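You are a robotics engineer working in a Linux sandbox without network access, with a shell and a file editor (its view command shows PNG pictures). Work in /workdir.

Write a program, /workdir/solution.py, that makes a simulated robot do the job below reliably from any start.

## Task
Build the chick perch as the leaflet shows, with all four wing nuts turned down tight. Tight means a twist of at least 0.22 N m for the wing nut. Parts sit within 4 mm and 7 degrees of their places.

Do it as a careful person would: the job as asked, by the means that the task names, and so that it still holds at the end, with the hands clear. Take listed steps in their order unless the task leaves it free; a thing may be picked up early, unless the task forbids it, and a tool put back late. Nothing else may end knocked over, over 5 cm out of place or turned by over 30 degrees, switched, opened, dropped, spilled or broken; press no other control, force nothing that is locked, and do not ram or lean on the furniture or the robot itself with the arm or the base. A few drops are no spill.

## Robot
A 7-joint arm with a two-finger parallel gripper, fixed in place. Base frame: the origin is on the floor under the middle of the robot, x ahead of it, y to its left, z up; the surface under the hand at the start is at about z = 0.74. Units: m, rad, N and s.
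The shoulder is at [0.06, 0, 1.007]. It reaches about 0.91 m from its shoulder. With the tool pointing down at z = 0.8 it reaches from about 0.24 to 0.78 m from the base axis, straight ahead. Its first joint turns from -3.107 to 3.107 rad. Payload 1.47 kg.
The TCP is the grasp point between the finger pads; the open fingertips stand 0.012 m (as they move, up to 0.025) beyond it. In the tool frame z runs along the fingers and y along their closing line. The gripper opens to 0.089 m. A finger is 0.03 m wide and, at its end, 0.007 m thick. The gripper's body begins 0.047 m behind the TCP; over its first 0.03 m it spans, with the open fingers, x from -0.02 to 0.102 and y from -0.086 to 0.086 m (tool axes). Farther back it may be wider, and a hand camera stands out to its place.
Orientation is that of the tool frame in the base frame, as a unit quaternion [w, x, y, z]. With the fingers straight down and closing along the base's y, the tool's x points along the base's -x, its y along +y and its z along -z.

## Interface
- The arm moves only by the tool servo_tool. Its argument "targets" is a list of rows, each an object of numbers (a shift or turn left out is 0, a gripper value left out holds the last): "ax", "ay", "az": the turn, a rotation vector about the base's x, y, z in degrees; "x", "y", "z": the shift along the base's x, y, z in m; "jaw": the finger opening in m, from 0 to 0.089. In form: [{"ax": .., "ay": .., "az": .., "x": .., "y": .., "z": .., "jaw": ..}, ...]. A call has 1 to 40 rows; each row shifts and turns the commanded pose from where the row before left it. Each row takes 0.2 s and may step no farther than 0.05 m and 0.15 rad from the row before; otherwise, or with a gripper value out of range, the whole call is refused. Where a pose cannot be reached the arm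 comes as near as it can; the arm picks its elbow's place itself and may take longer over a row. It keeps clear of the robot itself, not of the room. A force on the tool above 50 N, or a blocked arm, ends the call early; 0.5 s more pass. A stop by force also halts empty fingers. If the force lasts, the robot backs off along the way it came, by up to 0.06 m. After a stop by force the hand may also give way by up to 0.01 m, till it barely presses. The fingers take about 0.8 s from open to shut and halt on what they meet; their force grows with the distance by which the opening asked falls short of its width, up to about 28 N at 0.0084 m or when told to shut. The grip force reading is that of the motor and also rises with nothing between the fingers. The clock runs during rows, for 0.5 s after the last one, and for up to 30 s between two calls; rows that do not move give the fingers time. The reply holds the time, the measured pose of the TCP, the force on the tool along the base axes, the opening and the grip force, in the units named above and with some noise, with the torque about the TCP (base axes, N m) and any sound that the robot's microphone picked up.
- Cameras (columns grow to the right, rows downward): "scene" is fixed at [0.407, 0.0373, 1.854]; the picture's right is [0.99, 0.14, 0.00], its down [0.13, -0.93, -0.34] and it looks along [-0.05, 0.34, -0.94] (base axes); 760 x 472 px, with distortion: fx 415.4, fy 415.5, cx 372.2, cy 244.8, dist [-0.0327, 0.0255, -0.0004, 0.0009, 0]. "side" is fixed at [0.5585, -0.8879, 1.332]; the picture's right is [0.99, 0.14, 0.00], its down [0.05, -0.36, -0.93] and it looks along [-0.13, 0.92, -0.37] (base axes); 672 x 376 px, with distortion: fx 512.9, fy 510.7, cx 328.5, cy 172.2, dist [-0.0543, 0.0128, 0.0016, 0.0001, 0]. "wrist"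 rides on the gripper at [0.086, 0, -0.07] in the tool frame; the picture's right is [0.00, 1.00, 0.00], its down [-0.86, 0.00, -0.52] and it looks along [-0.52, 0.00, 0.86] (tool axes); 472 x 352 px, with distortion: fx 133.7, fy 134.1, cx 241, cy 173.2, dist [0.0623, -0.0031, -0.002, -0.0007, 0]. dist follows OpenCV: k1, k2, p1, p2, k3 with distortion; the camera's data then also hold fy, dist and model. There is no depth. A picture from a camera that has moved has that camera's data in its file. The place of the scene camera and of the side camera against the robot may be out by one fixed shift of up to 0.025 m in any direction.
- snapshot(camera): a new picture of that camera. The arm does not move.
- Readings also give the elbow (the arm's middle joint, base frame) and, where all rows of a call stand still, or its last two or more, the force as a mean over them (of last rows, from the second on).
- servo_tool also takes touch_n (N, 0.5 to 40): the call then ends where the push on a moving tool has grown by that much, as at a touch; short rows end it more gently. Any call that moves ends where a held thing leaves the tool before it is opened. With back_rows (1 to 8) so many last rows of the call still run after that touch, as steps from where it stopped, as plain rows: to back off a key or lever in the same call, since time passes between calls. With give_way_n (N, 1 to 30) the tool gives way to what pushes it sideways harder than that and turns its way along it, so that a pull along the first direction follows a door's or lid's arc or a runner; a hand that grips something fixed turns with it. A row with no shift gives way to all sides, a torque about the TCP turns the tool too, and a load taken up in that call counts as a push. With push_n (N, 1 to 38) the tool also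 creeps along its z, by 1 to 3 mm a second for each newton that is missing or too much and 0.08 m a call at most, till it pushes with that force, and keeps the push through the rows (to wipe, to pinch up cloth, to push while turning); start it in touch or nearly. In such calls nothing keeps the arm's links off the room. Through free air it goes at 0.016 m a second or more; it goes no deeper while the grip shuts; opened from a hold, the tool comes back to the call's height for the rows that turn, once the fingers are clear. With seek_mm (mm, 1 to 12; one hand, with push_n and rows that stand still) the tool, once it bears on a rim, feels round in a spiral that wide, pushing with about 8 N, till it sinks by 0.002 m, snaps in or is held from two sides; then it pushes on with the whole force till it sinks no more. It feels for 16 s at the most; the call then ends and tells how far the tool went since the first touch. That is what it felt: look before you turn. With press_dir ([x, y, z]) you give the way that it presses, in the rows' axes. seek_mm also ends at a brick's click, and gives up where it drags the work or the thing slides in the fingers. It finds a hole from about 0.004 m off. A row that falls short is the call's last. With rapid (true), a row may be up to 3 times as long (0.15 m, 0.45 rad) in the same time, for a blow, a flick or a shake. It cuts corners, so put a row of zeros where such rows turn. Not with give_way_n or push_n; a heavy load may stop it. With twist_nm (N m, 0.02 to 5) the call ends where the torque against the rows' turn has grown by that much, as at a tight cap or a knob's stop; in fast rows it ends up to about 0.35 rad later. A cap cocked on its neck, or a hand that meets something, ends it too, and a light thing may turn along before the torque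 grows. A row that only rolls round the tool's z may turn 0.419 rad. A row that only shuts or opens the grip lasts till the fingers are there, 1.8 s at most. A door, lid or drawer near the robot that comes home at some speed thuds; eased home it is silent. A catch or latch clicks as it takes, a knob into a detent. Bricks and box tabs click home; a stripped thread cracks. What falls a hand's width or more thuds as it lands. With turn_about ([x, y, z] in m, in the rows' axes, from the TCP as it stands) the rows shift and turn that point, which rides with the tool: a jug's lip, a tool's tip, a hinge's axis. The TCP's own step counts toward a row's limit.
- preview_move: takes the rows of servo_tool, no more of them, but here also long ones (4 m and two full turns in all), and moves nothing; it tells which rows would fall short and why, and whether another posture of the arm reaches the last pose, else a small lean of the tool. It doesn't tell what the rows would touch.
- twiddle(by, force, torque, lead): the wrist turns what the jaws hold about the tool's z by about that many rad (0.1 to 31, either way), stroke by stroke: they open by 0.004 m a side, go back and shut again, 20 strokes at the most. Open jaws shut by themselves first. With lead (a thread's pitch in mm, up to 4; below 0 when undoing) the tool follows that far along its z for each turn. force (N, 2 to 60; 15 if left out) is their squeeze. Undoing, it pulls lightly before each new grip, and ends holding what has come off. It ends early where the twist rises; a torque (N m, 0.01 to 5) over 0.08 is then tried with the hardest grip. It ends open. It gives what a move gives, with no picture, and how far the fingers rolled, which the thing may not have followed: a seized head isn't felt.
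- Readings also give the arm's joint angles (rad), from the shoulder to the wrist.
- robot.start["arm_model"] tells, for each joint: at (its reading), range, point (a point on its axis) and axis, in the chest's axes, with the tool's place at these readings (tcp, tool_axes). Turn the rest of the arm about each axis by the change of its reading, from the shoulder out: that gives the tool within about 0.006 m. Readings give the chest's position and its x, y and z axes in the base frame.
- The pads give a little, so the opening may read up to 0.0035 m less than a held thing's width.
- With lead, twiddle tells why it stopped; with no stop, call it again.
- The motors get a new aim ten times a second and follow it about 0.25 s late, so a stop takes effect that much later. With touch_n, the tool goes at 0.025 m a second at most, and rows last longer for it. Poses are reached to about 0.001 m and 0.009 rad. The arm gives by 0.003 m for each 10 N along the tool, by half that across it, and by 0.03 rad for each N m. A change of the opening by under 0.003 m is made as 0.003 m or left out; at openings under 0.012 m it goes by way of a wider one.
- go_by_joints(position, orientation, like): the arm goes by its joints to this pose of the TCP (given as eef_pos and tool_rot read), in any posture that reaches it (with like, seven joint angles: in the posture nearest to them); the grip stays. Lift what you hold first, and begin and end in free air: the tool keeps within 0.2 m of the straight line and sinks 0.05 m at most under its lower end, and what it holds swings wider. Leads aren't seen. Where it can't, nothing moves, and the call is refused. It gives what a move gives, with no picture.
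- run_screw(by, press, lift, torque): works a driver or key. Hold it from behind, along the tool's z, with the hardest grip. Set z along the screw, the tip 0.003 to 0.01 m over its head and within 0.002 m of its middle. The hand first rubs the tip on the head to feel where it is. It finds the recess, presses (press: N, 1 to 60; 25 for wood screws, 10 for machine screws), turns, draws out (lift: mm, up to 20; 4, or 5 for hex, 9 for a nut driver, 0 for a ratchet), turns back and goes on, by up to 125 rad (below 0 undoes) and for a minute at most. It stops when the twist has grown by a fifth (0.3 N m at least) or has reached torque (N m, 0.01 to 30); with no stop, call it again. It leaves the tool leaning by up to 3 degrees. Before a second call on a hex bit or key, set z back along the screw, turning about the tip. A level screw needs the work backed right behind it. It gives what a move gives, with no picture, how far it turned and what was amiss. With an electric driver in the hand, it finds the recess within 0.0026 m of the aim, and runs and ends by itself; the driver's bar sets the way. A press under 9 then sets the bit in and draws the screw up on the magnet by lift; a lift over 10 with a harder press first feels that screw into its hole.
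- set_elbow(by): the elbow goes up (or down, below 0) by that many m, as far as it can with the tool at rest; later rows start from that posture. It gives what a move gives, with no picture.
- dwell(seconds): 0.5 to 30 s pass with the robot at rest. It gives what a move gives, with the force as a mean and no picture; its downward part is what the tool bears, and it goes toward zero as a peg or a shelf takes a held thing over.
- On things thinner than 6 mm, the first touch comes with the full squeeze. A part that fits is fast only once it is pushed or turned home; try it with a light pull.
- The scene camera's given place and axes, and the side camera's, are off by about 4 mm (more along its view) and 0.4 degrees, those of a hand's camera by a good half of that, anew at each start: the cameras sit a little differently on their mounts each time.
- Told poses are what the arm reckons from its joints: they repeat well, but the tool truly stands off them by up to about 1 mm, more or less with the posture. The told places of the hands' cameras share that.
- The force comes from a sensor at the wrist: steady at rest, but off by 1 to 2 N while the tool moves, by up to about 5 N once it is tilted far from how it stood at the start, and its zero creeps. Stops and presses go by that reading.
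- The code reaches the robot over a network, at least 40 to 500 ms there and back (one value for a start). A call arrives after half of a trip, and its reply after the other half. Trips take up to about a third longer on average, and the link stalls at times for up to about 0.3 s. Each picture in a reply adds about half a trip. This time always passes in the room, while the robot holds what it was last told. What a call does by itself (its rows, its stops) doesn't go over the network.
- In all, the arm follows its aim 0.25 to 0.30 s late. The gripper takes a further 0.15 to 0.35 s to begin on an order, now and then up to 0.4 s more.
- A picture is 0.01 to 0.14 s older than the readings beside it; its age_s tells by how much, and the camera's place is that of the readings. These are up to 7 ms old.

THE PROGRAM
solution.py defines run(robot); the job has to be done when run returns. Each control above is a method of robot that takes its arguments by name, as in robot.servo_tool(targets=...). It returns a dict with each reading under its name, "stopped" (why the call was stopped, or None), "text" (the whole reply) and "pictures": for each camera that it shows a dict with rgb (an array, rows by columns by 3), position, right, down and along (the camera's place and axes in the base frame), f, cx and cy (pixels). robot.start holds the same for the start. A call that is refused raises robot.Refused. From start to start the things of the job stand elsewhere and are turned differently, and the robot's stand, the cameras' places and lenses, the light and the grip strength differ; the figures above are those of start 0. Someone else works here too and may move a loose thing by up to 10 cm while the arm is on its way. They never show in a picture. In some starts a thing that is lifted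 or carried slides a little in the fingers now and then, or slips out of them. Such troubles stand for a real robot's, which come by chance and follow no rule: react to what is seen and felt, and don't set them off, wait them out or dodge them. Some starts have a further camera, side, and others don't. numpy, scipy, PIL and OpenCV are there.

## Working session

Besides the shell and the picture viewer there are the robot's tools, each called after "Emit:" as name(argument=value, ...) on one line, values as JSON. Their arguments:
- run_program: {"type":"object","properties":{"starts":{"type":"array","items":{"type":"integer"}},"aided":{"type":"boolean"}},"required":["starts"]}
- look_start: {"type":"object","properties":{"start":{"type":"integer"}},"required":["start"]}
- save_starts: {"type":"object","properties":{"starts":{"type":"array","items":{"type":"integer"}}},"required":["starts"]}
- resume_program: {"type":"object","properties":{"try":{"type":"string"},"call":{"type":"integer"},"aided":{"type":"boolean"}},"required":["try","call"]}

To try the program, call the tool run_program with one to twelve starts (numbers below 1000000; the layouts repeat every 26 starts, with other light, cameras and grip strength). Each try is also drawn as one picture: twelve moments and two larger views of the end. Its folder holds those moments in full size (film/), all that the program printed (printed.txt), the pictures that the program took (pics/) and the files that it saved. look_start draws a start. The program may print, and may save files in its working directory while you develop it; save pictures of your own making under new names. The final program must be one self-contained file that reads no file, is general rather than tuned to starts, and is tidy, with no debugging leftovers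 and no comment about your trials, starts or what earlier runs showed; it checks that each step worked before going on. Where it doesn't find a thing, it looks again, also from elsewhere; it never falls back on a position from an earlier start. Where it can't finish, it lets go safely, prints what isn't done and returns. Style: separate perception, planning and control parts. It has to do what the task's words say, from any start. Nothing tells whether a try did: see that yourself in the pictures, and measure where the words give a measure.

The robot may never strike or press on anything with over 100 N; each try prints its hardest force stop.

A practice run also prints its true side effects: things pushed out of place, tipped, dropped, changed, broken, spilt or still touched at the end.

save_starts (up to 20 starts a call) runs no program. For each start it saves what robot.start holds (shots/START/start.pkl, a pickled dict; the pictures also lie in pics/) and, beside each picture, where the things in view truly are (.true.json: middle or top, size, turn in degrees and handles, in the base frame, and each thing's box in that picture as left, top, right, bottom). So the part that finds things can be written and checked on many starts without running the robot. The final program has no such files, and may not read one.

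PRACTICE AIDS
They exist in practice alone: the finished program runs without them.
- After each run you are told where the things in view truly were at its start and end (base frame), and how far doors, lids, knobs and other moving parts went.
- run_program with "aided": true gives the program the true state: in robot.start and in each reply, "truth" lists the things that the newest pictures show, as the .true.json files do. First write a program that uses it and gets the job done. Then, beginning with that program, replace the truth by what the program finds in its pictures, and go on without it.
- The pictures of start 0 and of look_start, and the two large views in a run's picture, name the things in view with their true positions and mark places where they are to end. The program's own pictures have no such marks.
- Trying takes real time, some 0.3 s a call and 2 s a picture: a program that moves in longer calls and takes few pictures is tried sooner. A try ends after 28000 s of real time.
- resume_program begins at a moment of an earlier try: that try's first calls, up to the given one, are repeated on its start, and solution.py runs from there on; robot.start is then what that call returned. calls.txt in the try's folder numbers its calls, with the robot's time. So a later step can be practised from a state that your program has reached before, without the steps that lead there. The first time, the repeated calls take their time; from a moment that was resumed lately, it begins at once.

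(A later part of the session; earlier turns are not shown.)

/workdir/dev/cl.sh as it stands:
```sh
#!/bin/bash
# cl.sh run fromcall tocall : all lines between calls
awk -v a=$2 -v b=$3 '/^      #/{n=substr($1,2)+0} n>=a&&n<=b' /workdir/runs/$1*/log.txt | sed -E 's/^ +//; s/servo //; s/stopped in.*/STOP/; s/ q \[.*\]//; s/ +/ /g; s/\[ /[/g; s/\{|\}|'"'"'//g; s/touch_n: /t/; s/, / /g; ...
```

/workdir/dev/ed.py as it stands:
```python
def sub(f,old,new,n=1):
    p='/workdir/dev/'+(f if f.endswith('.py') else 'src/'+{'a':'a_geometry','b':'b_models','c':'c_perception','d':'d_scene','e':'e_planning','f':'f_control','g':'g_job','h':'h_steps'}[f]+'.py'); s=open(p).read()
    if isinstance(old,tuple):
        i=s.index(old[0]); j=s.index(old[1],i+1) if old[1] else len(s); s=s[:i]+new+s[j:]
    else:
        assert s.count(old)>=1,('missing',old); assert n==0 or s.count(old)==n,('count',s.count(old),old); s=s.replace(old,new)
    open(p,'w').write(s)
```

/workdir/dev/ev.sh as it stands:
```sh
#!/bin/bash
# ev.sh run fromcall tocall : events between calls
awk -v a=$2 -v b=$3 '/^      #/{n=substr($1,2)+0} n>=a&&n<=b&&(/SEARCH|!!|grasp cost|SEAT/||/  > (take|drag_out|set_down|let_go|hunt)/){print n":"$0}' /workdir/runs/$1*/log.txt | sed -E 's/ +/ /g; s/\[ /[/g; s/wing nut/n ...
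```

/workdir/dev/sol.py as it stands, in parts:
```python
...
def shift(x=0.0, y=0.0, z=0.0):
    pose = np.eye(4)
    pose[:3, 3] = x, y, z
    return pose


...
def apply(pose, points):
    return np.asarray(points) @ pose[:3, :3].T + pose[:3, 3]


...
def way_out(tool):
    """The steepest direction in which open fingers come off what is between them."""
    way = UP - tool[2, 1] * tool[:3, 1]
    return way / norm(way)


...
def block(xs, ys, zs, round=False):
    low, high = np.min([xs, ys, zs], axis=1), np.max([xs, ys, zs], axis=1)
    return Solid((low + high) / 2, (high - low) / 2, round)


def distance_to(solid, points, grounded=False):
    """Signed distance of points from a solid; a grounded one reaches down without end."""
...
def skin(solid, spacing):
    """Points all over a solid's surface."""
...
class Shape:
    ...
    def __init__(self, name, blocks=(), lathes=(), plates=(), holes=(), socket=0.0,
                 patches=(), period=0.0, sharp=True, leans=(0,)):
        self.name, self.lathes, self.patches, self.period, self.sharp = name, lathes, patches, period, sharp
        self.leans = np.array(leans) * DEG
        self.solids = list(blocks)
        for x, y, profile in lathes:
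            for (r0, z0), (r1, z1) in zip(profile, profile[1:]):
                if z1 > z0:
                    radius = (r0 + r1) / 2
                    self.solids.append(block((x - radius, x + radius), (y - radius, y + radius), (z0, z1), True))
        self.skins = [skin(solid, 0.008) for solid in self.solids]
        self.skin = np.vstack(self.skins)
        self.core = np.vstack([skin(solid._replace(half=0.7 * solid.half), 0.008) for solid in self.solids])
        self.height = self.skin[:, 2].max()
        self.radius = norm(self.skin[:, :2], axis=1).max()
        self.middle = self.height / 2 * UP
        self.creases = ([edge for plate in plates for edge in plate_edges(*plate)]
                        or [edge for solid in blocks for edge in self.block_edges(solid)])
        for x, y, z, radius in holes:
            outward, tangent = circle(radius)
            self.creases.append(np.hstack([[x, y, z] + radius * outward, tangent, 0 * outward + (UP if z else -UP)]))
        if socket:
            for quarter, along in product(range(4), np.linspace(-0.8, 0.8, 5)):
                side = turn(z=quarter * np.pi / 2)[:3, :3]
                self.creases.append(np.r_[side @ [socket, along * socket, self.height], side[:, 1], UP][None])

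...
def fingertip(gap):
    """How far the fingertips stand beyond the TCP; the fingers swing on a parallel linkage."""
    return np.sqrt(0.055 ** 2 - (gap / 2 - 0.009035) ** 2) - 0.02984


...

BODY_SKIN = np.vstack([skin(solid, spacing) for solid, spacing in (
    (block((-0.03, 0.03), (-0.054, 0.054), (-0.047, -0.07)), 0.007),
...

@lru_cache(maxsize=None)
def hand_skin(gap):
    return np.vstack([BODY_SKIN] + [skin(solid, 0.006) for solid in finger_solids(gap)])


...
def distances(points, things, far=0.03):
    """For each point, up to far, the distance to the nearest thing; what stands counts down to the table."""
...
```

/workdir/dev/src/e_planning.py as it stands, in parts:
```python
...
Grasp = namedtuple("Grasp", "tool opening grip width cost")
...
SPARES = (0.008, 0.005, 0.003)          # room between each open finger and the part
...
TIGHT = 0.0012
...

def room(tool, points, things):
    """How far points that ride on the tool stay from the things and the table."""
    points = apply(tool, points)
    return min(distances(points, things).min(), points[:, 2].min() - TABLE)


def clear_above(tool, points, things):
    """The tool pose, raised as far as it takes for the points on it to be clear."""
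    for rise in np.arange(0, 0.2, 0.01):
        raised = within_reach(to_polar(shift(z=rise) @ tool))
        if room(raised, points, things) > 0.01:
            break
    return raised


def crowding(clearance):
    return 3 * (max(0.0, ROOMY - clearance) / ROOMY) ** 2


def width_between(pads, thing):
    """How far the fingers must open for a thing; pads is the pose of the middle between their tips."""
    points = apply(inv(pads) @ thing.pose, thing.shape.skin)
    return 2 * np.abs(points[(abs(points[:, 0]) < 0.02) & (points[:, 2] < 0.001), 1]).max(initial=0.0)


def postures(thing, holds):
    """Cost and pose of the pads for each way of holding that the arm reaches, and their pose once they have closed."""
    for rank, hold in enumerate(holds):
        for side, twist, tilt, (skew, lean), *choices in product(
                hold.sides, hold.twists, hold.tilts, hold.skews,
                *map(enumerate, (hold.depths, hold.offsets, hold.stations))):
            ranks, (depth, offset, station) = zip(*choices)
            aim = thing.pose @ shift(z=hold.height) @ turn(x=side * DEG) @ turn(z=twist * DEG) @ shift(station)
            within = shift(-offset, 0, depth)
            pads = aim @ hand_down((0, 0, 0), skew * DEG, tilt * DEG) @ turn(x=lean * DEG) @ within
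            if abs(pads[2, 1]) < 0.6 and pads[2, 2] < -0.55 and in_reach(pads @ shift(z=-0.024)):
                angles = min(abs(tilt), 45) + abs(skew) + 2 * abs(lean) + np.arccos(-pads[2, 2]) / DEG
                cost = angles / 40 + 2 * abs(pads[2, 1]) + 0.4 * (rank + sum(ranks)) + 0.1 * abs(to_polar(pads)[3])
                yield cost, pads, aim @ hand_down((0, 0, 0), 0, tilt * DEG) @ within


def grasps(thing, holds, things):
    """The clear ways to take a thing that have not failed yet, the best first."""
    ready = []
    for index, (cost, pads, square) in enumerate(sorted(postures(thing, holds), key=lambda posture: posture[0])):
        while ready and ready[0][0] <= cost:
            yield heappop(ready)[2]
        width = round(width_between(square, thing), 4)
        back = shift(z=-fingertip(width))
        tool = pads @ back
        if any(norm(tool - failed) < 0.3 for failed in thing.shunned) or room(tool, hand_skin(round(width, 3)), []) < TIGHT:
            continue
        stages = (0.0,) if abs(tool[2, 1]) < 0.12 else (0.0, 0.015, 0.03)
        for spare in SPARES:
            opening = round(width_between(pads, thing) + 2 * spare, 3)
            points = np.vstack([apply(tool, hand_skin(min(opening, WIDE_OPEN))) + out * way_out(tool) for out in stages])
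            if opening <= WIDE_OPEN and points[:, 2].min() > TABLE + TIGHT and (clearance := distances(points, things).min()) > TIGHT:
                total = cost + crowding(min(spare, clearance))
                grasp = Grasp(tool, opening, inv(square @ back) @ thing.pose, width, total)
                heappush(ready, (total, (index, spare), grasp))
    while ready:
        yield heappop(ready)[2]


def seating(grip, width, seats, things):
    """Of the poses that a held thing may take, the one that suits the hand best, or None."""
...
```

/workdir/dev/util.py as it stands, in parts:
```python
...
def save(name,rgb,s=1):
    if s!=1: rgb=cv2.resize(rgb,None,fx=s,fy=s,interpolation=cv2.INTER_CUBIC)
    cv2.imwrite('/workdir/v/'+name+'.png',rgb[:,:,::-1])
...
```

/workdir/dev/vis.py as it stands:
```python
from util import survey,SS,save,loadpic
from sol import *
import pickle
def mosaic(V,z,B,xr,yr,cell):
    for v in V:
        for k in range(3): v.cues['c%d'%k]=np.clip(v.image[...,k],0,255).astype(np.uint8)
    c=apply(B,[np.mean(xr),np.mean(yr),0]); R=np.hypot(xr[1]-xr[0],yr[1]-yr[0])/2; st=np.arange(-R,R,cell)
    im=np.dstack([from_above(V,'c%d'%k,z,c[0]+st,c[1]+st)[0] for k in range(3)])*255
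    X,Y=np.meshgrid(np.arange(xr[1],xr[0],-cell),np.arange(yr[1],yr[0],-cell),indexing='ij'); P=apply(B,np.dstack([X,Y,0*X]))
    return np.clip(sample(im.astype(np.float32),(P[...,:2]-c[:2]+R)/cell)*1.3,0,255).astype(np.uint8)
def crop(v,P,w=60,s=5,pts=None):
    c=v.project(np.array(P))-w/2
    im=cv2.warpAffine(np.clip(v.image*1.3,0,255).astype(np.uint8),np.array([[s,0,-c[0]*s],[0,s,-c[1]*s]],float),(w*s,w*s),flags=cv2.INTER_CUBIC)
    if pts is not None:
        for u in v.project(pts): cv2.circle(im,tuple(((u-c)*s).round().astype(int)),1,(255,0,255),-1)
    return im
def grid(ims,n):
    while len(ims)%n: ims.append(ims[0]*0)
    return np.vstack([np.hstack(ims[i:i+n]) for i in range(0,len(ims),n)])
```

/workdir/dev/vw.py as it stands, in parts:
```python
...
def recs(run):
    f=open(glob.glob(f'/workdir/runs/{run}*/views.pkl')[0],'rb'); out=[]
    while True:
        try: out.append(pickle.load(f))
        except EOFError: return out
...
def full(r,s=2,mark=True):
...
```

View /workdir/v/a.png

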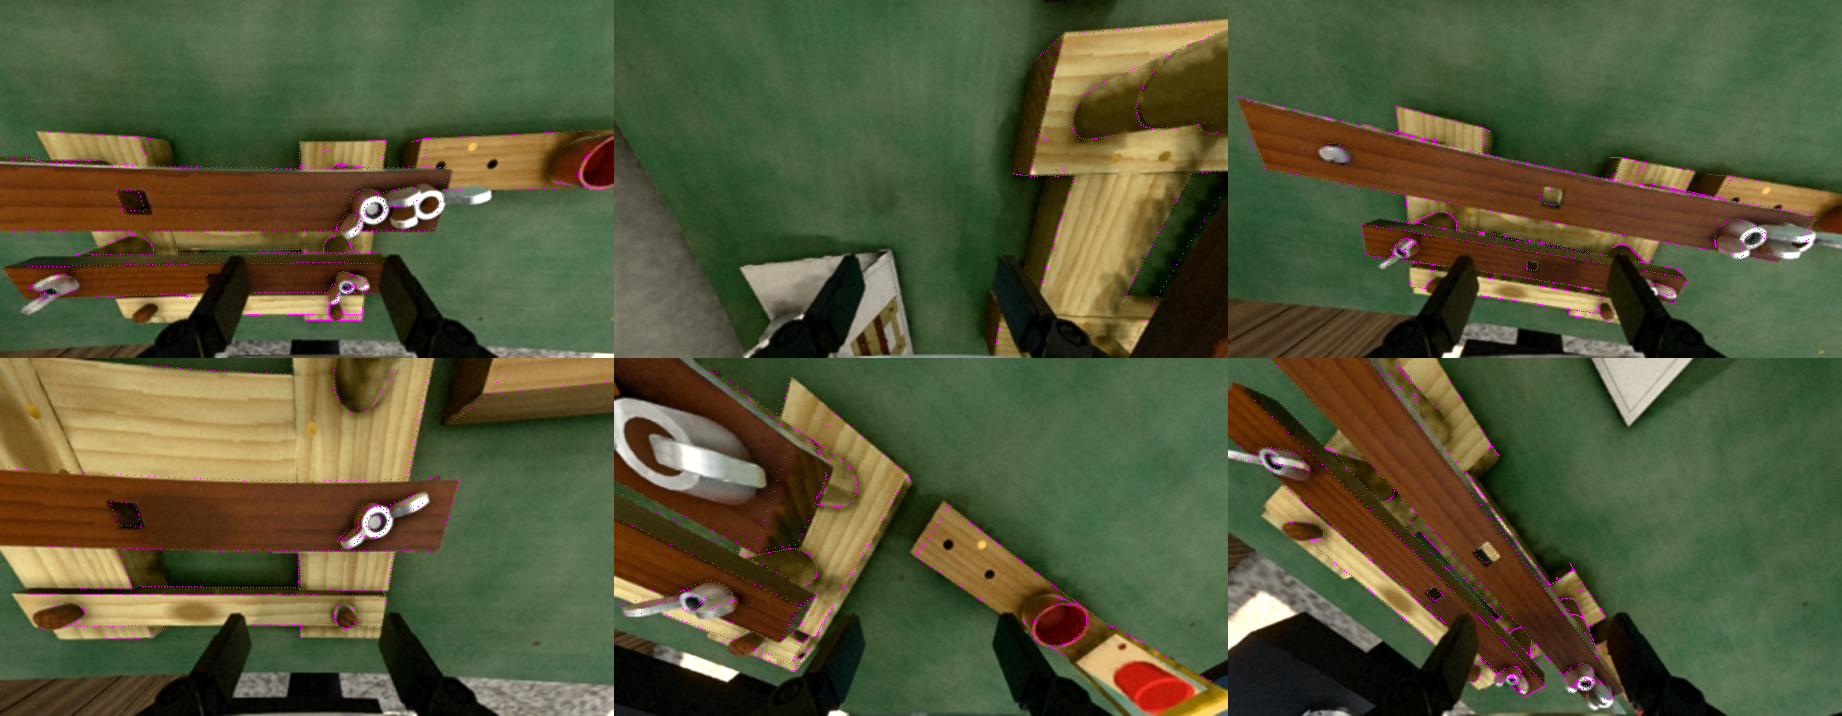

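```bash
cd /workdir/dev; ./ev.sh 027_start161 760 860 | uniq -f1; echo; ./ev.sh 027_start162 720 760; echo; ./ev.sh 027_start162 140 380; echo; ./ev.sh 027_start163 240 480
```

```text
763:!! CHAOS nut 15 40
766:!! SETBACK the nut slipped out of the fingers
770: grasp cost 0.1 open 26 lean 0
770: > hunt nut t=1627
780: SEARCH nut 0.54 at [445.5 0.3 785.7] lean 101 err[-1.5 0.3 0.7] yaw0.2 tilt101
782: > drag_out nut t=1658
782:!! SETBACK the nut cannot be got at
787: grasp cost 0.1 open 26 lean 0
787: > hunt nut t=1672
796: SEARCH nut 0.53 at [445.8 0.5 785.6] lean 101 err[-1.2 0.5 0.6] yaw0.1 tilt101
798: > drag_out nut t=1700
798:!! SETBACK the nut cannot be got at
803: grasp cost 0.1 open 26 lean 0
804: > take nut t=1721
823: SEAT nut 0.85 at [463.2 275.7 858.2] lean 0 off [-1. -0.3 -0.3] 1 err[-0.8 -0.3 2.2] yaw-0.6 tilt0
837: SEAT nut 0.72 at [462.7 276. 853.4] lean 0 off [-1.5 0. 0.6] 1 err[-1.3 0. 1.4] yaw-0.7 tilt0
837: > hunt nut t=1817
850: SEARCH nut 0.60 at [445.6 -0.1 786.2] lean 101 err[-1.4 -0.1 1.2] yaw0.1 tilt101
852: > drag_out nut t=1849
852:!! SETBACK the nut cannot be got at
857: > hunt nut t=1863

721:!! CHAOS nut 24 31
724:!! SETBACK the nut slipped out of the fingers
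729: grasp cost 0.1 open 32 lean 0
729: grasp cost 0.8 open 22 lean 0
729: > hunt nut t=1543
738: SEARCH nut 0.62 at [516.5 198.1 786. ] lean 101 err[-0.5 -0.9 1. ] yaw-0.7 tilt101
740: > drag_out nut t=1574
740:!! SETBACK the nut cannot be got at
745: grasp cost 0.1 open 32 lean 0
745: grasp cost 0.8 open 22 lean 0
745: > hunt nut t=1588
754: SEARCH nut 0.61 at [516.6 198.3 786. ] lean 101 err[-0.4 -0.7 1. ] yaw0.3 tilt101
756: > drag_out nut t=1624
756:!! SETBACK the nut cannot be got at

140:!! CHAOS peg 1 22
143:!! SETBACK the peg slipped out of the fingers
147: > hunt peg t=282
157: SEARCH peg 0.59 at [617.1 -106.4 748.2] lean 82 err[0.1 -0.4 0.2] yaw0.0 tilt82
159: grasp cost 2.4 open 26 lean 9
159: > take peg t=307
169:!! SETBACK the fingers did not close well on the peg
174: grasp cost 2.4 open 26 lean 9
174: > take peg t=343
183:!! SETBACK the fingers did not close well on the peg
188: grasp cost 2.7 open 21 lean 11
188: > take peg t=374
197: > set_down t=388
201: > let_go t=399
205: grasp cost 1.7 open 34 lean 7
205: > take peg t=409
213: > set_down t=424
218: > let_go t=432
222: grasp cost 1.7 open 34 lean 7
222: > take peg t=443
231: > set_down t=458
235: > let_go t=466
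239: grasp cost 1.7 open 34 lean 7
239: > take peg t=477
247: > set_down t=491
251: > let_go t=499
255: grasp cost 1.7 open 34 lean 7
255: > take peg t=510
263: > set_down t=524
267: > let_go t=532
269:!! SETBACK the peg cannot be taken squarely
274: grasp cost 5.1 open 24 lean 44
274: > take peg t=553
277:!! SETBACK the arm does not get to its goal
283: grasp cost 1.7 open 34 lean 7
283: > take peg t=581
291: > set_down t=595
295: > let_go t=603
299: grasp cost 1.7 open 34 lean 7
299: > take peg t=614
307: > set_down t=628
311: > let_go t=636
315: grasp cost 1.7 open 34 lean 7
315: > take peg t=647
323: > set_down t=662
327: > let_go t=670
331: grasp cost 4.9 open 24 lean 30
331: > take peg t=680
339: > set_down t=695
344: > let_go t=708
349: grasp cost 0.0 open 35 lean 0
349: > take peg t=724
371:!! SETBACK the base has moved
373: > set_down t=770
378: > let_go t=781

244:!! CHAOS spacer 7 20
247:!! SETBACK the spacer slipped out of the fingers
251: grasp cost 0.0 open 51 lean 0
251: grasp cost 0.2 open 51 lean 0
251: grasp cost 0.0 open 51 lean 0
251: grasp cost 0.1 open 51 lean 0
251: grasp cost 0.1 open 51 lean 0
251: > hunt spacer t=630
260: SEARCH spacer 0.65 at [401.1 -78.9 757.2] lean 90 err[0.1 -0.9 -0.8] yaw0.0 tilt90
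262: grasp cost 5.0 open 40 lean 38
262: > take spacer t=657
271: > set_down t=678
275: > let_go t=691
280: grasp cost 0.0 open 51 lean 0
280: > take spacer t=704
296: > let_go t=744
298: SEAT spacer 0.73 at [549.2 74.7 799.7] lean 0 off [-0.5 -0.3 0.4] 1 err[0.2 -0.3 -0.3] yaw0.0 tilt0
298: grasp cost 0.0 open 51 lean 0
298: grasp cost 0.2 open 51 lean 0
298: grasp cost 0.0 open 51 lean 0
298: grasp cost 0.1 open 51 lean 0
298: grasp cost 0.1 open 51 lean 0
302: grasp cost 0.0 open 51 lean 0
302: > take spacer t=758
317: > let_go t=795
319: SEAT spacer 0.81 at [549.4 324.3 799.8] lean 0 off [-0.2 -0.7 0.2] 1 err[-0.6 -0.7 -0.2] yaw0.0 tilt0
319: grasp cost 0.0 open 51 lean 0
319: grasp cost 0.2 open 51 lean 0
319: grasp cost 0.1 open 51 lean 0
319: grasp cost 0.1 open 51 lean 0
322: grasp cost 0.0 open 51 lean 0
322: > take spacer t=809
336: > let_go t=845
338: SEAT spacer 0.66 at [465. 74.4 800.2] lean 0 off [0.5 -0.5 0.1] 1 err[-0. -0.6 0.2] yaw0.0 tilt0
338: grasp cost 0.2 open 51 lean 0
338: grasp cost 0.1 open 51 lean 0
338: grasp cost 0.1 open 51 lean 0
341: grasp cost 0.1 open 51 lean 0
341: > take spacer t=856
354: > let_go t=892
356: SEAT spacer 0.74 at [464. 324.3 800.3] lean 0 off [-0.7 -0.2 0.5] 1 err[-0. 0.3 0.3] yaw0.0 tilt0
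356: grasp cost 0.2 open 51 lean 0
356: grasp cost 0.1 open 51 lean 0
359: grasp cost 0.1 open 51 lean 0
359: > take spacer t=906
369:!! SETBACK the spacer is stuck
373: grasp cost 0.2 open 51 lean 0
373: grasp cost 0.0 open 51 lean 1
374: grasp cost 0.2 open 51 lean 0
374: > take spacer t=945
388: > let_go t=990
390: SEAT spacer 0.77 at [549.5 74.1 844.3] lean 0 off [-0.2 -0.9 -0.4] 1 err[0.5 0.1 -0.7] yaw0.0 tilt0
390: grasp cost 0.3 open 51 lean 1
393: > hunt spacer t=1000
403: SEARCH spacer 0.60 at [518.7 -6.3 761.8] lean 0 err[-0.3 -0.3 -0.2] yaw0.0 tilt0
405: grasp cost 0.8 open 51 lean 0
405: > take spacer t=1025
414:!! SETBACK the hand met something on its way to the spacer
418: grasp cost 1.0 open 41 lean 0
419: grasp cost 1.0 open 41 lean 0
419: > take spacer t=1061
433: > let_go t=1107
435: SEAT spacer 0.75 at [550.8 325.2 844.9] lean 0 off [1.4 0.4 0. ] 1 err[-0.2 0.2 -0.1] yaw0.0 tilt0
435: grasp cost 0.1 open 50 lean 0
435: grasp cost 0.2 open 50 lean 0
438: grasp cost 0.1 open 50 lean 0
438: > take rail t=1117
455: > let_go t=1155
457: SEAT rail 0.85 at [464.6 199.3 831.4] lean 0 off [-0. -0.4 -0.5] 1 err[-0.4 -0.7 -0.6] yaw-0.0 tilt0
457: grasp cost 0.2 open 50 lean 0
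460: grasp cost 0.2 open 50 lean 0
460: > take rail t=1165
468:!! CHAOS rail 14 20
471:!! SETBACK the rail slipped out of the fingers
475: > hunt rail t=1204
```

```bash
cd /workdir/dev; python3 - <<'E'
from vw import *
out=[]
for run,calls in (('027_start161',(782,)),('027_start162',(740,)),('027_start163',(255,260,368,480))):
    R=recs(run)
    for c in calls:
        i=[k for k,r in enumerate(R) if r['call']>=c][0]; print(run,i,R[i]['call']); out.append(full(R[i],1.3))
save('a',grid(out,3))
E
```

```text
027_start161 248 783
027_start162 188 741
027_start163 76 255
027_start163 79 261
027_start163 105 375
027_start163 132 481
```

View /workdir/v/a.png

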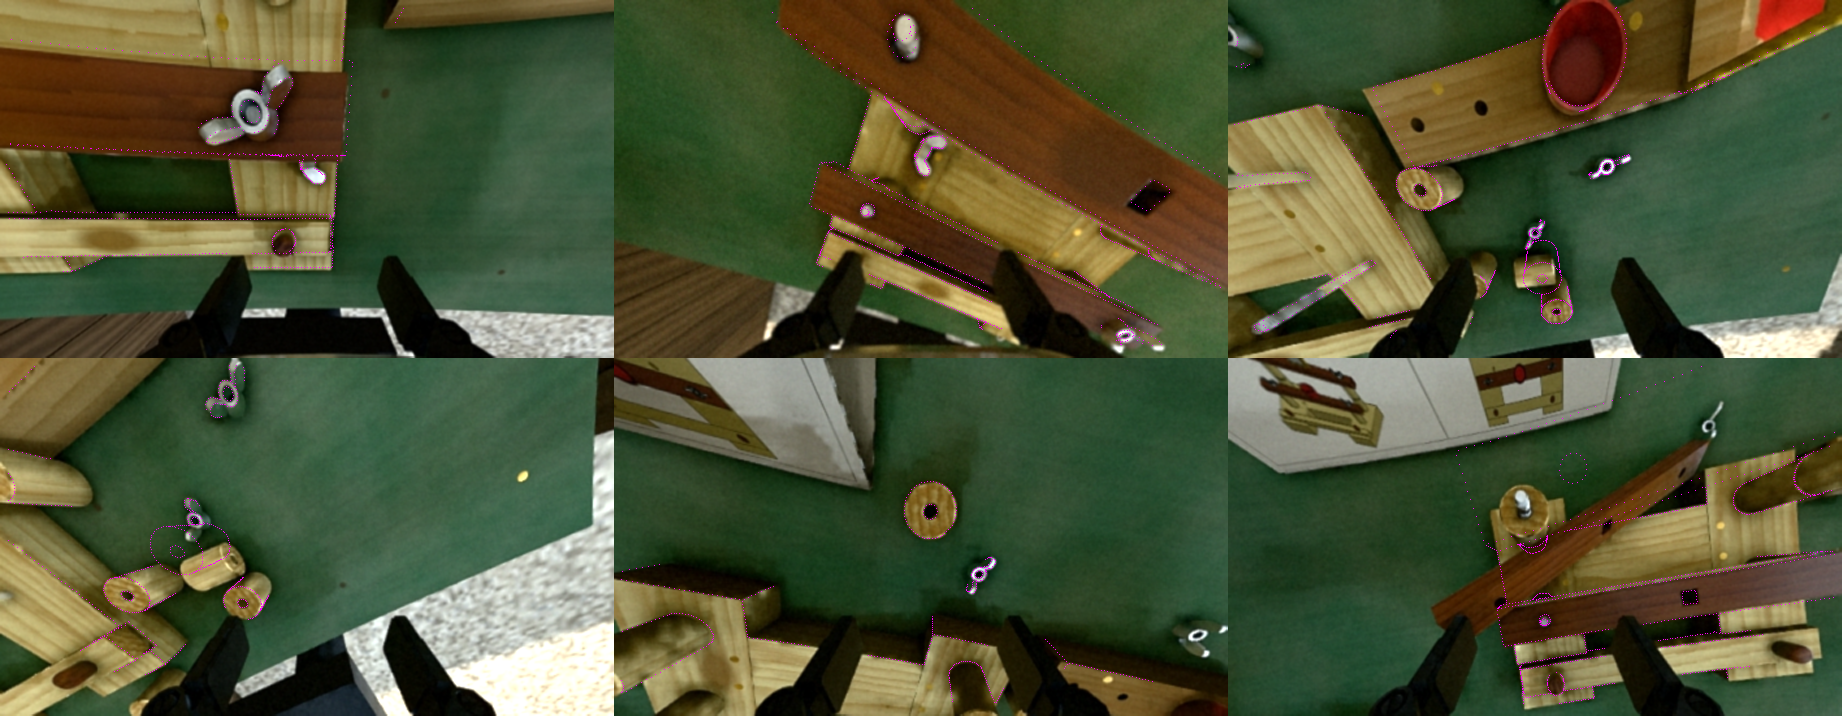

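```bash
cd /workdir/runs; ls | tr '\n' ' '; echo; for d in 0[12]*; do [ -f $d/log.txt ] && awk -v d=$d '/^  > (take|fetch)/{p=$3" "$4} /left the tool/{print d, p, $1,$3,$4,$5,$6,$7,$8, substr($0,index($0,"stopped in"),18)}' $d/log.txt; done | sed -E 's/ +/ /g' | cut -c1-130; grep -l "left the tool" */calls.txt | wc -l
```

```text
003_start10 004_start7 005_start20 006_start20 007_start20 008_start20 009_start20 010_start20 011_start20 012_start20 013_start20 014_start20 015_start20 016_start20 017_start20 018_start6 019_start0 019_start101 019_start11 019_start121 019_start19 019_start28 019_start35 019_start44 019_start65 019_start76 020_start6 021_start6 022_start6 023_start1 023_start20 024_start132 024_start133 024_start134 024_start135 024_start137 024_start138 024_start143 024_start150 025_start13 025_start18 025_start2 025_start23 025_start9 026_start133 026_start143 026_start156 026_start157 027_start160 027_start161 027_start162 027_start163 
021_start6 wing nut #1095 3 [0. 0. 0. 0.] -> stopped in row 2: 
021_start6 wing nut #1186 3 [0. 0. 0. 0.] -> stopped in row 3: 
021_start6 wing nut #1356 3 [0. 0. 0. 0.] -> stopped in row 3: 
021_start6 wing nut #1359 3 [ 0. 0. 0. -6.] stopped in row 3: 
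021_start6 wing nut #1360 3 [ 0. 0. 0. -6.] stopped in row 3: 
024_start133 spacer t=376 #170 30 [-208.1 450.6 163.6 59.9] -> stopped in row 15:
024_start138 wing nut #328 5 [ 0. 0. 25. 0.] stopped in row 5: 
024_start143 spacer t=327 #191 24 [127.7 305.7 163.3 29.9] -> stopped in row 7: 
026_start143 wing nut #393 40 [-132. 297.9 137.1 237.9] -> stopped in row 5: 
026_start156 spacer t=647 #269 15 [-105.9 161.4 117.7 -0.1] -> stopped in row 13:
0
```

```bash
cd /workdir/dev; ./cl.sh 027_start162 163 168; ./cl.sh 027_start162 206 224;  ./cl.sh 027_start162 273 277; ./cl.sh 027_start162 356 371
```

```text
#163 set_e 0 [0 0 0 0] by: 0.1 -> [618.7 -94. 795.8] F [-0.3 -0.9 -0.5] T [0.12 -0.04 -0.02] g 0.0257 
view 56 #164
fit peg 2 score 0.70 moved [-0.4 0.1 0.1] [-0.3 0 0.1] err[0.4 -0.7 0.3] yaw0.0 tilt82
fit peg 1 score 0.75 moved [-0.2 0.1 0 ] [0 0 0] err[0.2 -0.6 0.4] yaw0.0 tilt82
#165 2 [-0.3 0.2 0 0.1] -> [618.4 -94.4 795.7] F [-0.5 -0.2 -0.5] T [0.02 -0.07 -0.01] g 0.0257 
#166 9 [0 0 -26.7 0 ] t4 -> [618.8 -94. 768.2] F [-0.5 -0.1 -0.5] T [0.01 -0.08 0.0] g 0.0257 
#167 1 [0 0 0 0] [0.0] -> [618.8 -93.9 768.3] F [-0.49 -0.17 -0.49] T [0.0 -0.07 0.0] g 0.0079 
#168 1 [0 0 0 0] [0.026] -> [618.8 -93.9 768.3] F [-0.49 -0.15 -0.47] T [0.02 -0.08 0.0] g 0.0257 
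#207 1 [0 0 0 0] [0.034] -> [676.3 -97.1 797.8] F [-0.4 -0.39 -0.5] T [0.08 -0.08 -0.02] g 0.034 
#208 25 [-16.3 73.5 -5.2 -90.3] -> [659.9 -23.7 792.5] F [-0.18 -0.33 -0.54] T [0.03 -0.08 -0.01] g 0.034 
view 63 #209
fit peg 2 score 0.72 moved [0 -0.3 0.1] [0 -0.1 -0.1] err[0 -1. -0.9] yaw0.0 tilt82
fit peg 1 score 0.76 moved [0.1 0 0 ] [0 0 0] err[-0.1 -1.1 -0.9] yaw0.0 tilt82
#210 2 [-0.1 -0.3 0 -0.1] -> [659.9 -23.7 792.6] F [-0.5 -0.2 -0.6] T [0.02 -0.09 -0.01] g 0.034 
#211 9 [0 0 -24.5 0 ] t4 -> [660.2 -23.8 769.1] F [-0.5 -0.1 -0.6] T [0.01 -0.09 0.0] g 0.034 
#212 1 [0 0 0 0] [0.0] -> [660.2 -23.9 769. ] F [-0.39 -0.23 -0.65] T [0.02 -0.05 -0.01] g 0.0188 
#213 5 [0 0 25. 0] t8 -> [660.2 -24.5 793.6] F [-0.4 -0.5 -0.7] T [0.05 -0.07 0.01] g 0.0188 
> set_down t=424
#214 11 [-1.5 0.4 -4.8 -0.3] -> [658.2 -23.8 788.9] F [-0.15 -0.08 -0.75] T [-0.02 -0.06 -0.01] g 0.0188 
view 64 #215
fit peg 1 score 0.07 moved [0 0 0.4] [0.3 -0.1 0 ] err[0 1.1 -0.6] yaw0.0 tilt82
#216 2 [0 -0.1 0 0 ] -> [658.2 -23.8 788.8] F [-0.3 -0.2 -0.2] T [0.01 -0.04 -0.01] g 0.0188 
#217 2 [0 -0.2 0 0 ] -> [658.2 -23.9 788.8] F [-0.3 0.0 -0.4] T [-0.01 -0.06 -0.01] g 0.0188 
#218 19 [0 0 -28.5 0 ] t2 -> [658.6 -24.4 768.7] F [-0.3 -0.3 -0.4] T [0.05 -0.07 0.0] g 0.0188 STOP
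> let_go t=432
#219 1 [0 0 0 0] [0.0298] -> [658.5 -24.4 768.6] F [-0.4 -0.29 -0.45] T [0.05 -0.07 0.0] g 0.029 
#220 6 [0 -0.3 29.3 0 ] t5 -> [658.1 -23.7 797.9] F [-1.1 -0.2 -0.4] T [0.01 -0.17 -0.01] g 0.029 
> locate peg t=436
#221 1 [0 0 0 0] [0.089] -> [658.3 -23.6 798.1] F [-0.93 -0.13 -0.49] T [0.01 -0.15 -0.01] g 0.0888 
#222 24 [17.9 -73.1 0.9 90.8] -> [675.8 -96.8 798.7] F [-0.36 -0.1 -0.83] T [0.03 -0.1 -0.02] g 0.0888 
view 65 #223
fit peg 1 score 0.70 moved [-0.1 -1.8 0 ] [0 -0.1 -0.2] err[0.4 -1.6 -1.2] yaw0.0 tilt82
fit peg 1 score 0.75 moved [-0.1 0.1 -0.2] [0 0 0] err[0.6 -1.5 -1.1] yaw0.0 tilt82
grasp cost 1.7 open 34 lean 7
> take peg t=443
#224 1 [0 0 0 0] [0.034] -> [675.9 -96.9 799. ] F [-0.63 -0.33 -0.9] T [0.06 -0.07 -0.02] g 0.0343 
#273 go_by 0 [0 0 0 0] position: [0.4597 -0.0152 1.09] orientation: [np.float64(6.1221e-17) np.float64(0.9998) np.float64(-0.0190) np.float64(-1.1669e
> set_peg t=546
> fetch peg t=546
> locate peg t=546
#274 30 [216.8 -81.8 -291.5 89.6] -> [675.8 -97.2 797.8] F [0.0 -0.33 -0.98] T [0.05 -0.02 -0.02] g 0.0888 
view 74 #275
fit peg 1 score 0.60 moved [0.1 0.1 0.1] [0 -0.1 0.5] err[0.6 -0.7 -1.1] yaw0.0 tilt82
fit peg 1 score 0.63 moved [0 0.1 0 ] [0 0 0] err[0.6 -0.7 -1.1] yaw0.0 tilt82
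grasp cost 5.1 open 24 lean 44
> take peg t=553
#276 1 [0 0 0 0] [0.024] -> [675.9 -97.1 798.1] F [-0.18 -0.21 -0.76] T [0.03 0.0 -0.01] g 0.0238 
#277 28 [-20.5 73.7 -2.5 -84.6] -> [655.5 -24.5 799.7] F [7.65 -0.11 25.81] T [0.07 -0.08 0.02] g 0.0238 STOP
!! SETBACK the arm does not get to its goal
> recover t=562
#356 1 [0 0 0 0] [0.0] -> [678.1 -25.3 801.9] F [-0.92 -0.15 -0.25] T [0.02 -0.11 -0.01] g 0.0188 
#357 5 [0 0 24.8 0 ] t8 -> [678.1 -25.2 826.7] F [-1.0 -0.3 -0.9] T [0.04 -0.14 -0.02] g 0.0188 
> present pale rail t=737
#358 20 [-341.2 224.5 60.3 33.3] -> [336.8 199.2 887.4] F [-0.91 0.14 -0.53] T [-0.02 -0.09 -0.01] g 0.0188 
view 89 #359
fit peg 1 score 0.40 moved [0 0 -0.1] [0.1 -0.1 0 ] err[-0.5 -1. -0.1] yaw0.0 tilt1
fit base 1 score 0.24 moved [-3.9 1.6 -0.2] [0 0 -0.8] 
#360 28 [-420.4 194.9 203.2 79.6] -> [-83.8 393.9 1090.3] F [-0.76 -0.42 -0.82] T [0.11 -0.05 -0.04] g 0.0188 
view 90 #361
#362 13 [216.6 19.1 0 -30 ] -> [133.2 413.5 1090.4] F [-0.42 -0.33 -0.57] T [0.07 -0.08 -0.03] g 0.0188 
view 91 #363
#364 13 [197. -91.9 0 -30 ] -> [330.3 321.9 1090.4] F [-0.44 -0.17 -0.53] T [0.02 -0.12 -0.04] g 0.0188 
view 92 #365
#366 13 [124.7 -178.1 0 -30 ] -> [455. 143.4 1090.4] F [-0.38 -0.36 -0.82] T [0.04 -0.16 -0.01] g 0.0188 
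view 93 #367
#368 13 [18.9 -216.6 0 -30 ] -> [474. -73.6 1090.5] F [-0.54 -0.54 -0.52] T [0.03 -0.13 0.02] g 0.0188 
view 94 #369
#370 13 [-91.9 -197. 0 -30 ] -> [382.4 -269.9 1090 ] F [-0.79 -0.46 -0.43] T [0.02 -0.12 0.04] g 0.0188 
#371 set_e 0 [0 0 0 0] by: 0.1 -> [382.1 -270 1089.7] F [-1.0 -0.7 -0.6] T [0.07 -0.16 0.07] g 0.0188 
view 95 #372
fit base 6 score 0.55 moved [-1.2 0.9 0 ] [0 0 -0.8] 
!! SETBACK the base has moved
> recover t=767
```

```bash
cd /workdir/dev; ./cl.sh 027_start163 360 369; ./cl.sh 027_start163 406 414; ./ev.sh 027_start163 476 770 | grep -v "0\.[0-2][0-9] at" ; ./cl.sh 027_start163 724 727
```

```text
#361 1 [0 0 0 0] [0.051] -> [468.1 -60.3 831.3] F [0.17 -0.38 0.4] T [0.06 0.03 0.0] g 0.0508 
#362 21 [52.5 50.2 -16.4 -88.3] -> [520.7 -9.9 814.7] F [0.17 -0.16 0.14] T [0.03 0.0 0.0] g 0.0508 
view 104 #363
fit spacer 2 score 0.73 moved [-0.1 0.1 -0.1] [0 0 0] err[-0.1 -0.2 -0.4] yaw0.0 tilt0
fit spacer 1 score 0.65 moved [-0.1 0 0 ] [0 0 0] err[-0.2 -0.2 -0.5] yaw0.0 tilt0
#364 11 [-0.1 0.1 -30.2 0 ] t4 -> [520.9 -10 785.2] F [0.0 -0.4 0.1] T [0.06 0.0 0.0] g 0.0508 
#365 1 [0 0 0 0] [0.0] -> [521.4 -6. 786.3] F [0.7 2.89 0.81] T [0.15 -0.03 0.1] g 0.034 
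#366 5 [0 -3.6 23.9 0 ] t8 -> [520.5 -6.3 787.9] F [-0.1 0.5 -0.3] T [0.03 -0.01 0.01] g 0.034 STOP
#367 5 [0 -3.3 21.1 0 ] t8 -> [521.5 -9.6 804.2] F [-0.9 -2.0 5.3] T [0.02 -0.11 -0.04] g 0.034 STOP
#368 1 [0 0 0 0] [0.051] -> [521.3 -10 804.2] F [-0.02 -0.13 0.07] T [0.01 -0.02 0.0] g 0.0512 
#369 7 [0 0 30.1 0 ] t8 -> [520.5 -8.6 830.6] F [0.0 -0.1 0.0] T [0.03 0.0 -0.01] g 0.0512 
!! SETBACK the spacer is stuck
> recover t=928
#407 1 [0 0 0 0] [0.051] -> [466.1 -57.7 831.3] F [0.03 -0.52 0.35] T [0.09 0.02 0.01] g 0.0508 
#408 14 [50.3 56.3 -16.4 63.8] -> [516.2 -0.8 814.5] F [-0.03 -0.3 -0.25] T [0.05 -0.03 0.0] g 0.0508 
view 117 #409
fit spacer 2 score 0.80 moved [0.1 0 -0.3] [0 0 0] err[-0.1 -0.4 -0.6] yaw0.0 tilt0
fit spacer 1 score 0.79 moved [0 0.1 0 ] [0 0 0] err[-0.1 -0.4 -0.7] yaw0.0 tilt0
#410 2 [0.2 0 0 0 ] -> [516.3 -0.8 814.7] F [-0.2 -0.4 0.0] T [0.06 -0.03 0.0] g 0.0508 
#411 11 [0.1 0 -30.4 0 ] t4 -> [517.2 -0.5 802.6] F [-0.6 -0.4 0.7] T [0.06 -0.03 0.0] g 0.0508 STOP
#412 6 [0 0 -17.6 0 ] t4 -> [517.7 -0.2 802.5] F [-1.2 -0.4 1.8] T [0.06 -0.06 0.0] g 0.0508 STOP
#413 1 [0 0 0 0] [0.051] -> [516.6 -1.3 802.4] F [-0.74 -0.29 1.26] T [0.07 -0.03 0.01] g 0.0508 
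#414 7 [0 0 30.1 0 ] t8 -> [517.2 -1.4 832. ] F [-0.3 -0.3 0.0] T [0.06 -0.04 -0.01] g 0.0508 
!! SETBACK the hand met something on its way to the spacer
> recover t=1041
545: SEARCH rail 0.30 at [541.2 243. 796.5] lean 86 err[-4.8 -11. -15.5] yaw0.6 tilt52
567: SEARCH rail 0.32 at [536.4 253.1 794.4] lean 88 err[-9.6 -0.9 -17.6] yaw0.5 tilt52
648: SEARCH rail 0.31 at [536.6 252.1 794. ] lean 87 err[-9.4 -1.9 -18. ] yaw0.9 tilt52
724: grasp cost 0.7 open 35 lean 2
724: > take rail t=1832
727:!! SETBACK the arm does not get to its goal
732: grasp cost 0.6 open 35 lean 2
732: > take rail t=1858
735:!! SETBACK the arm does not get to its goal
740: grasp cost 0.7 open 35 lean 2
740: > take rail t=1883
743:!! SETBACK the arm does not get to its goal
748: grasp cost 0.7 open 35 lean 2
748: > take rail t=1909
752:!! SETBACK the arm does not get to its goal
757: grasp cost 0.7 open 35 lean 2
757: > take rail t=1937
761:!! SETBACK the arm does not get to its goal
766: grasp cost 0.7 open 35 lean 2
766: > take rail t=1966
769:!! SETBACK the rail is no longer where it was
#724 28 [-260.7 644.7 79.9 58.4] -> [497.9 233.4 974.2] F [-0.75 -0.86 0.91] T [0.11 0.04 0.04] g 0.0887 
view 240 #725
fit stained rail 1 score 0.45 moved [0 0.3 0.1] [-0.3 -0.3 -0.2] err[-9.5 -0.6 -17.5] yaw0.3 tilt52
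fit stained rail 1 score 0.43 moved [0 0 0] [0 0 0] err[-9.5 -0.6 -17.5] yaw0.3 tilt52
grasp cost 0.7 open 35 lean 2
> take stained rail t=1832
#726 1 [0 0 0 0] [0.035] -> [498.1 233.3 974.2] F [-0.32 -1.02 0.99] T [0.13 0.06 0.06] g 0.0348 
#727 23 [39.7 21.5 -127.9 85. ] -> [541.1 254.9 852.1] F [1.61 0.58 6.96] T [0.17 -0.28 -0.05] g 0.0355 
!! SETBACK the arm does not get to its goal
> recover t=1841
```

```bash
cd /workdir/dev; cat > e3.py <<'E'
from ed import sub
# tops of things, and the body's solids
sub('b','''        self.height = self.skin[:, 2].max()
''','''        self.tops = np.vstack([points[points[:, 2] == points[:, 2].max()]
                               for points in (skin(solid, 0.016) for solid in self.solids)])
        self.height = self.skin[:, 2].max()
''')
sub('b',('BODY_SKIN = np.vstack','''

@lru_cache(maxsize=None)
def hand_skin'''),'''BODY = [block((-0.03, 0.03), (-0.054, 0.054), (-0.047, -0.07)),
        block((-0.038, 0.038), (-0.054, 0.054), (-0.07, -0.15)),
        block((-0.06, -0.036), (-0.016, 0.016), (-0.083, -0.122)),
        block((0.072, 0.107), (-0.013, 0.013), (-0.064, -0.1)),
        block((0.035, 0.075), (-0.013, 0.013), (-0.085, -0.125)),
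        block((-0.05, 0.05), (-0.05, 0.05), (-0.15, -0.3), True)]
BODY_SKIN = np.vstack([skin(solid, 0.03 if solid.round else 0.012) for solid in BODY])
''')
sub('e',('def room(tool','def clear_above'),'''def tops_of(things):
    return np.vstack([apply(thing.pose, thing.shape.tops) for thing in things])


def room(tool, points, things):
    """How far the hand, given as points that ride on the tool, stays from the things and the table."""
    points = apply(tool, points)
    least = min(distances(points, things).min(), points[:, 2].min() - TABLE)
    if least > 0:                       # a bolt or a corner could stand in between the points
        tops = apply(inv(tool), tops_of(things))
        tops = tops[norm(tops[:, :2], axis=1) < 0.14]
        least = min(distance_to(solid, tops).min(initial=least) for solid in BODY)
    return least


''')
sub('e',('def width_between','def postures'),'''def width_between(pads, thing, breadth):
    """How wide a thing is in a strip of some breadth; pads is the pose of the middle between the fingertips."""
    points = apply(inv(pads) @ thing.pose, thing.shape.skin)
    return 2 * np.abs(points[(abs(points[:, 0]) < breadth / 2) & (points[:, 2] < 0.001), 1]).max(initial=0.0)


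''')
sub('e',('        width = round(width_between(square','    while ready:\n        yield heappop(ready)[2]\n\n\ndef seating'),'''        width = round(width_between(square, thing, 0.03), 4)
        back = shift(z=-fingertip(width))
        tool = pads @ back
        if any(norm(tool - failed) < 0.3 for failed in thing.shunned):
            continue
        if (shut := room(tool, hand_skin(round(width, 3)), things)) < TIGHT:
            continue
        stages = (0.0, 0.03) if abs(tool[2, 1]) < 0.12 else (0.0, 0.015, 0.03)
        for spare in SPARES:
            opening = round(width_between(pads, thing, 0.04) + 2 * spare, 3)
            if opening > WIDE_OPEN:
                continue
            clearance = min(room(shift(*out * way_out(tool)) @ tool, hand_skin(opening), things) for out in stages)
            if clearance > TIGHT:
                total = cost + crowding(min(spare, clearance, 2 * shut))
                heappush(ready, (total, (index, spare), Grasp(tool, opening, inv(square @ back) @ thing.pose, width, total)))
''')
E
python3 e3.py; sed -n '/^def grasps/,/^def transfer/p' src/e_planning.py
```

```text
def grasps(thing, holds, things):
    """The clear ways to take a thing that have not failed yet, the best first."""
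    ready = []
    for index, (cost, pads, square) in enumerate(sorted(postures(thing, holds), key=lambda posture: posture[0])):
        while ready and ready[0][0] <= cost:
            yield heappop(ready)[2]
        width = round(width_between(square, thing, 0.03), 4)
        back = shift(z=-fingertip(width))
        tool = pads @ back
        if any(norm(tool - failed) < 0.3 for failed in thing.shunned):
            continue
        if (shut := room(tool, hand_skin(round(width, 3)), things)) < TIGHT:
            continue
        stages = (0.0, 0.03) if abs(tool[2, 1]) < 0.12 else (0.0, 0.015, 0.03)
        for spare in SPARES:
            opening = round(width_between(pads, thing, 0.04) + 2 * spare, 3)
            if opening > WIDE_OPEN:
                continue
            clearance = min(room(shift(*out * way_out(tool)) @ tool, hand_skin(opening), things) for out in stages)
            if clearance > TIGHT:
                total = cost + crowding(min(spare, clearance, 2 * shut))
                heappush(ready, (total, (index, spare), Grasp(tool, opening, inv(square @ back) @ thing.pose, width, total)))
    while ready:
        yield heappop(ready)[2]


def seating(grip, width, seats, things):
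    """Of the poses that a held thing may take, the one that suits the hand best, or None."""
    options = []
    for seat in seats:
        tool = seat @ inv(grip)
        if tool[2, 2] < -0.55 and in_reach(tool) and in_reach(shift(z=0.06) @ tool):
            points = apply(tool, hand_skin(min(round(width + 2 * SPARES[1], 3), WIDE_OPEN)))
            if points[:, 2].min() > TABLE and (clearance := distances(points, things).min()) > TIGHT:
                options.append((crowding(clearance / 2) + 0.1 * abs(to_polar(tool)[3]), len(options), seat))
    return min(options)[2] if options else None


def transfer(options, seats, things):
```

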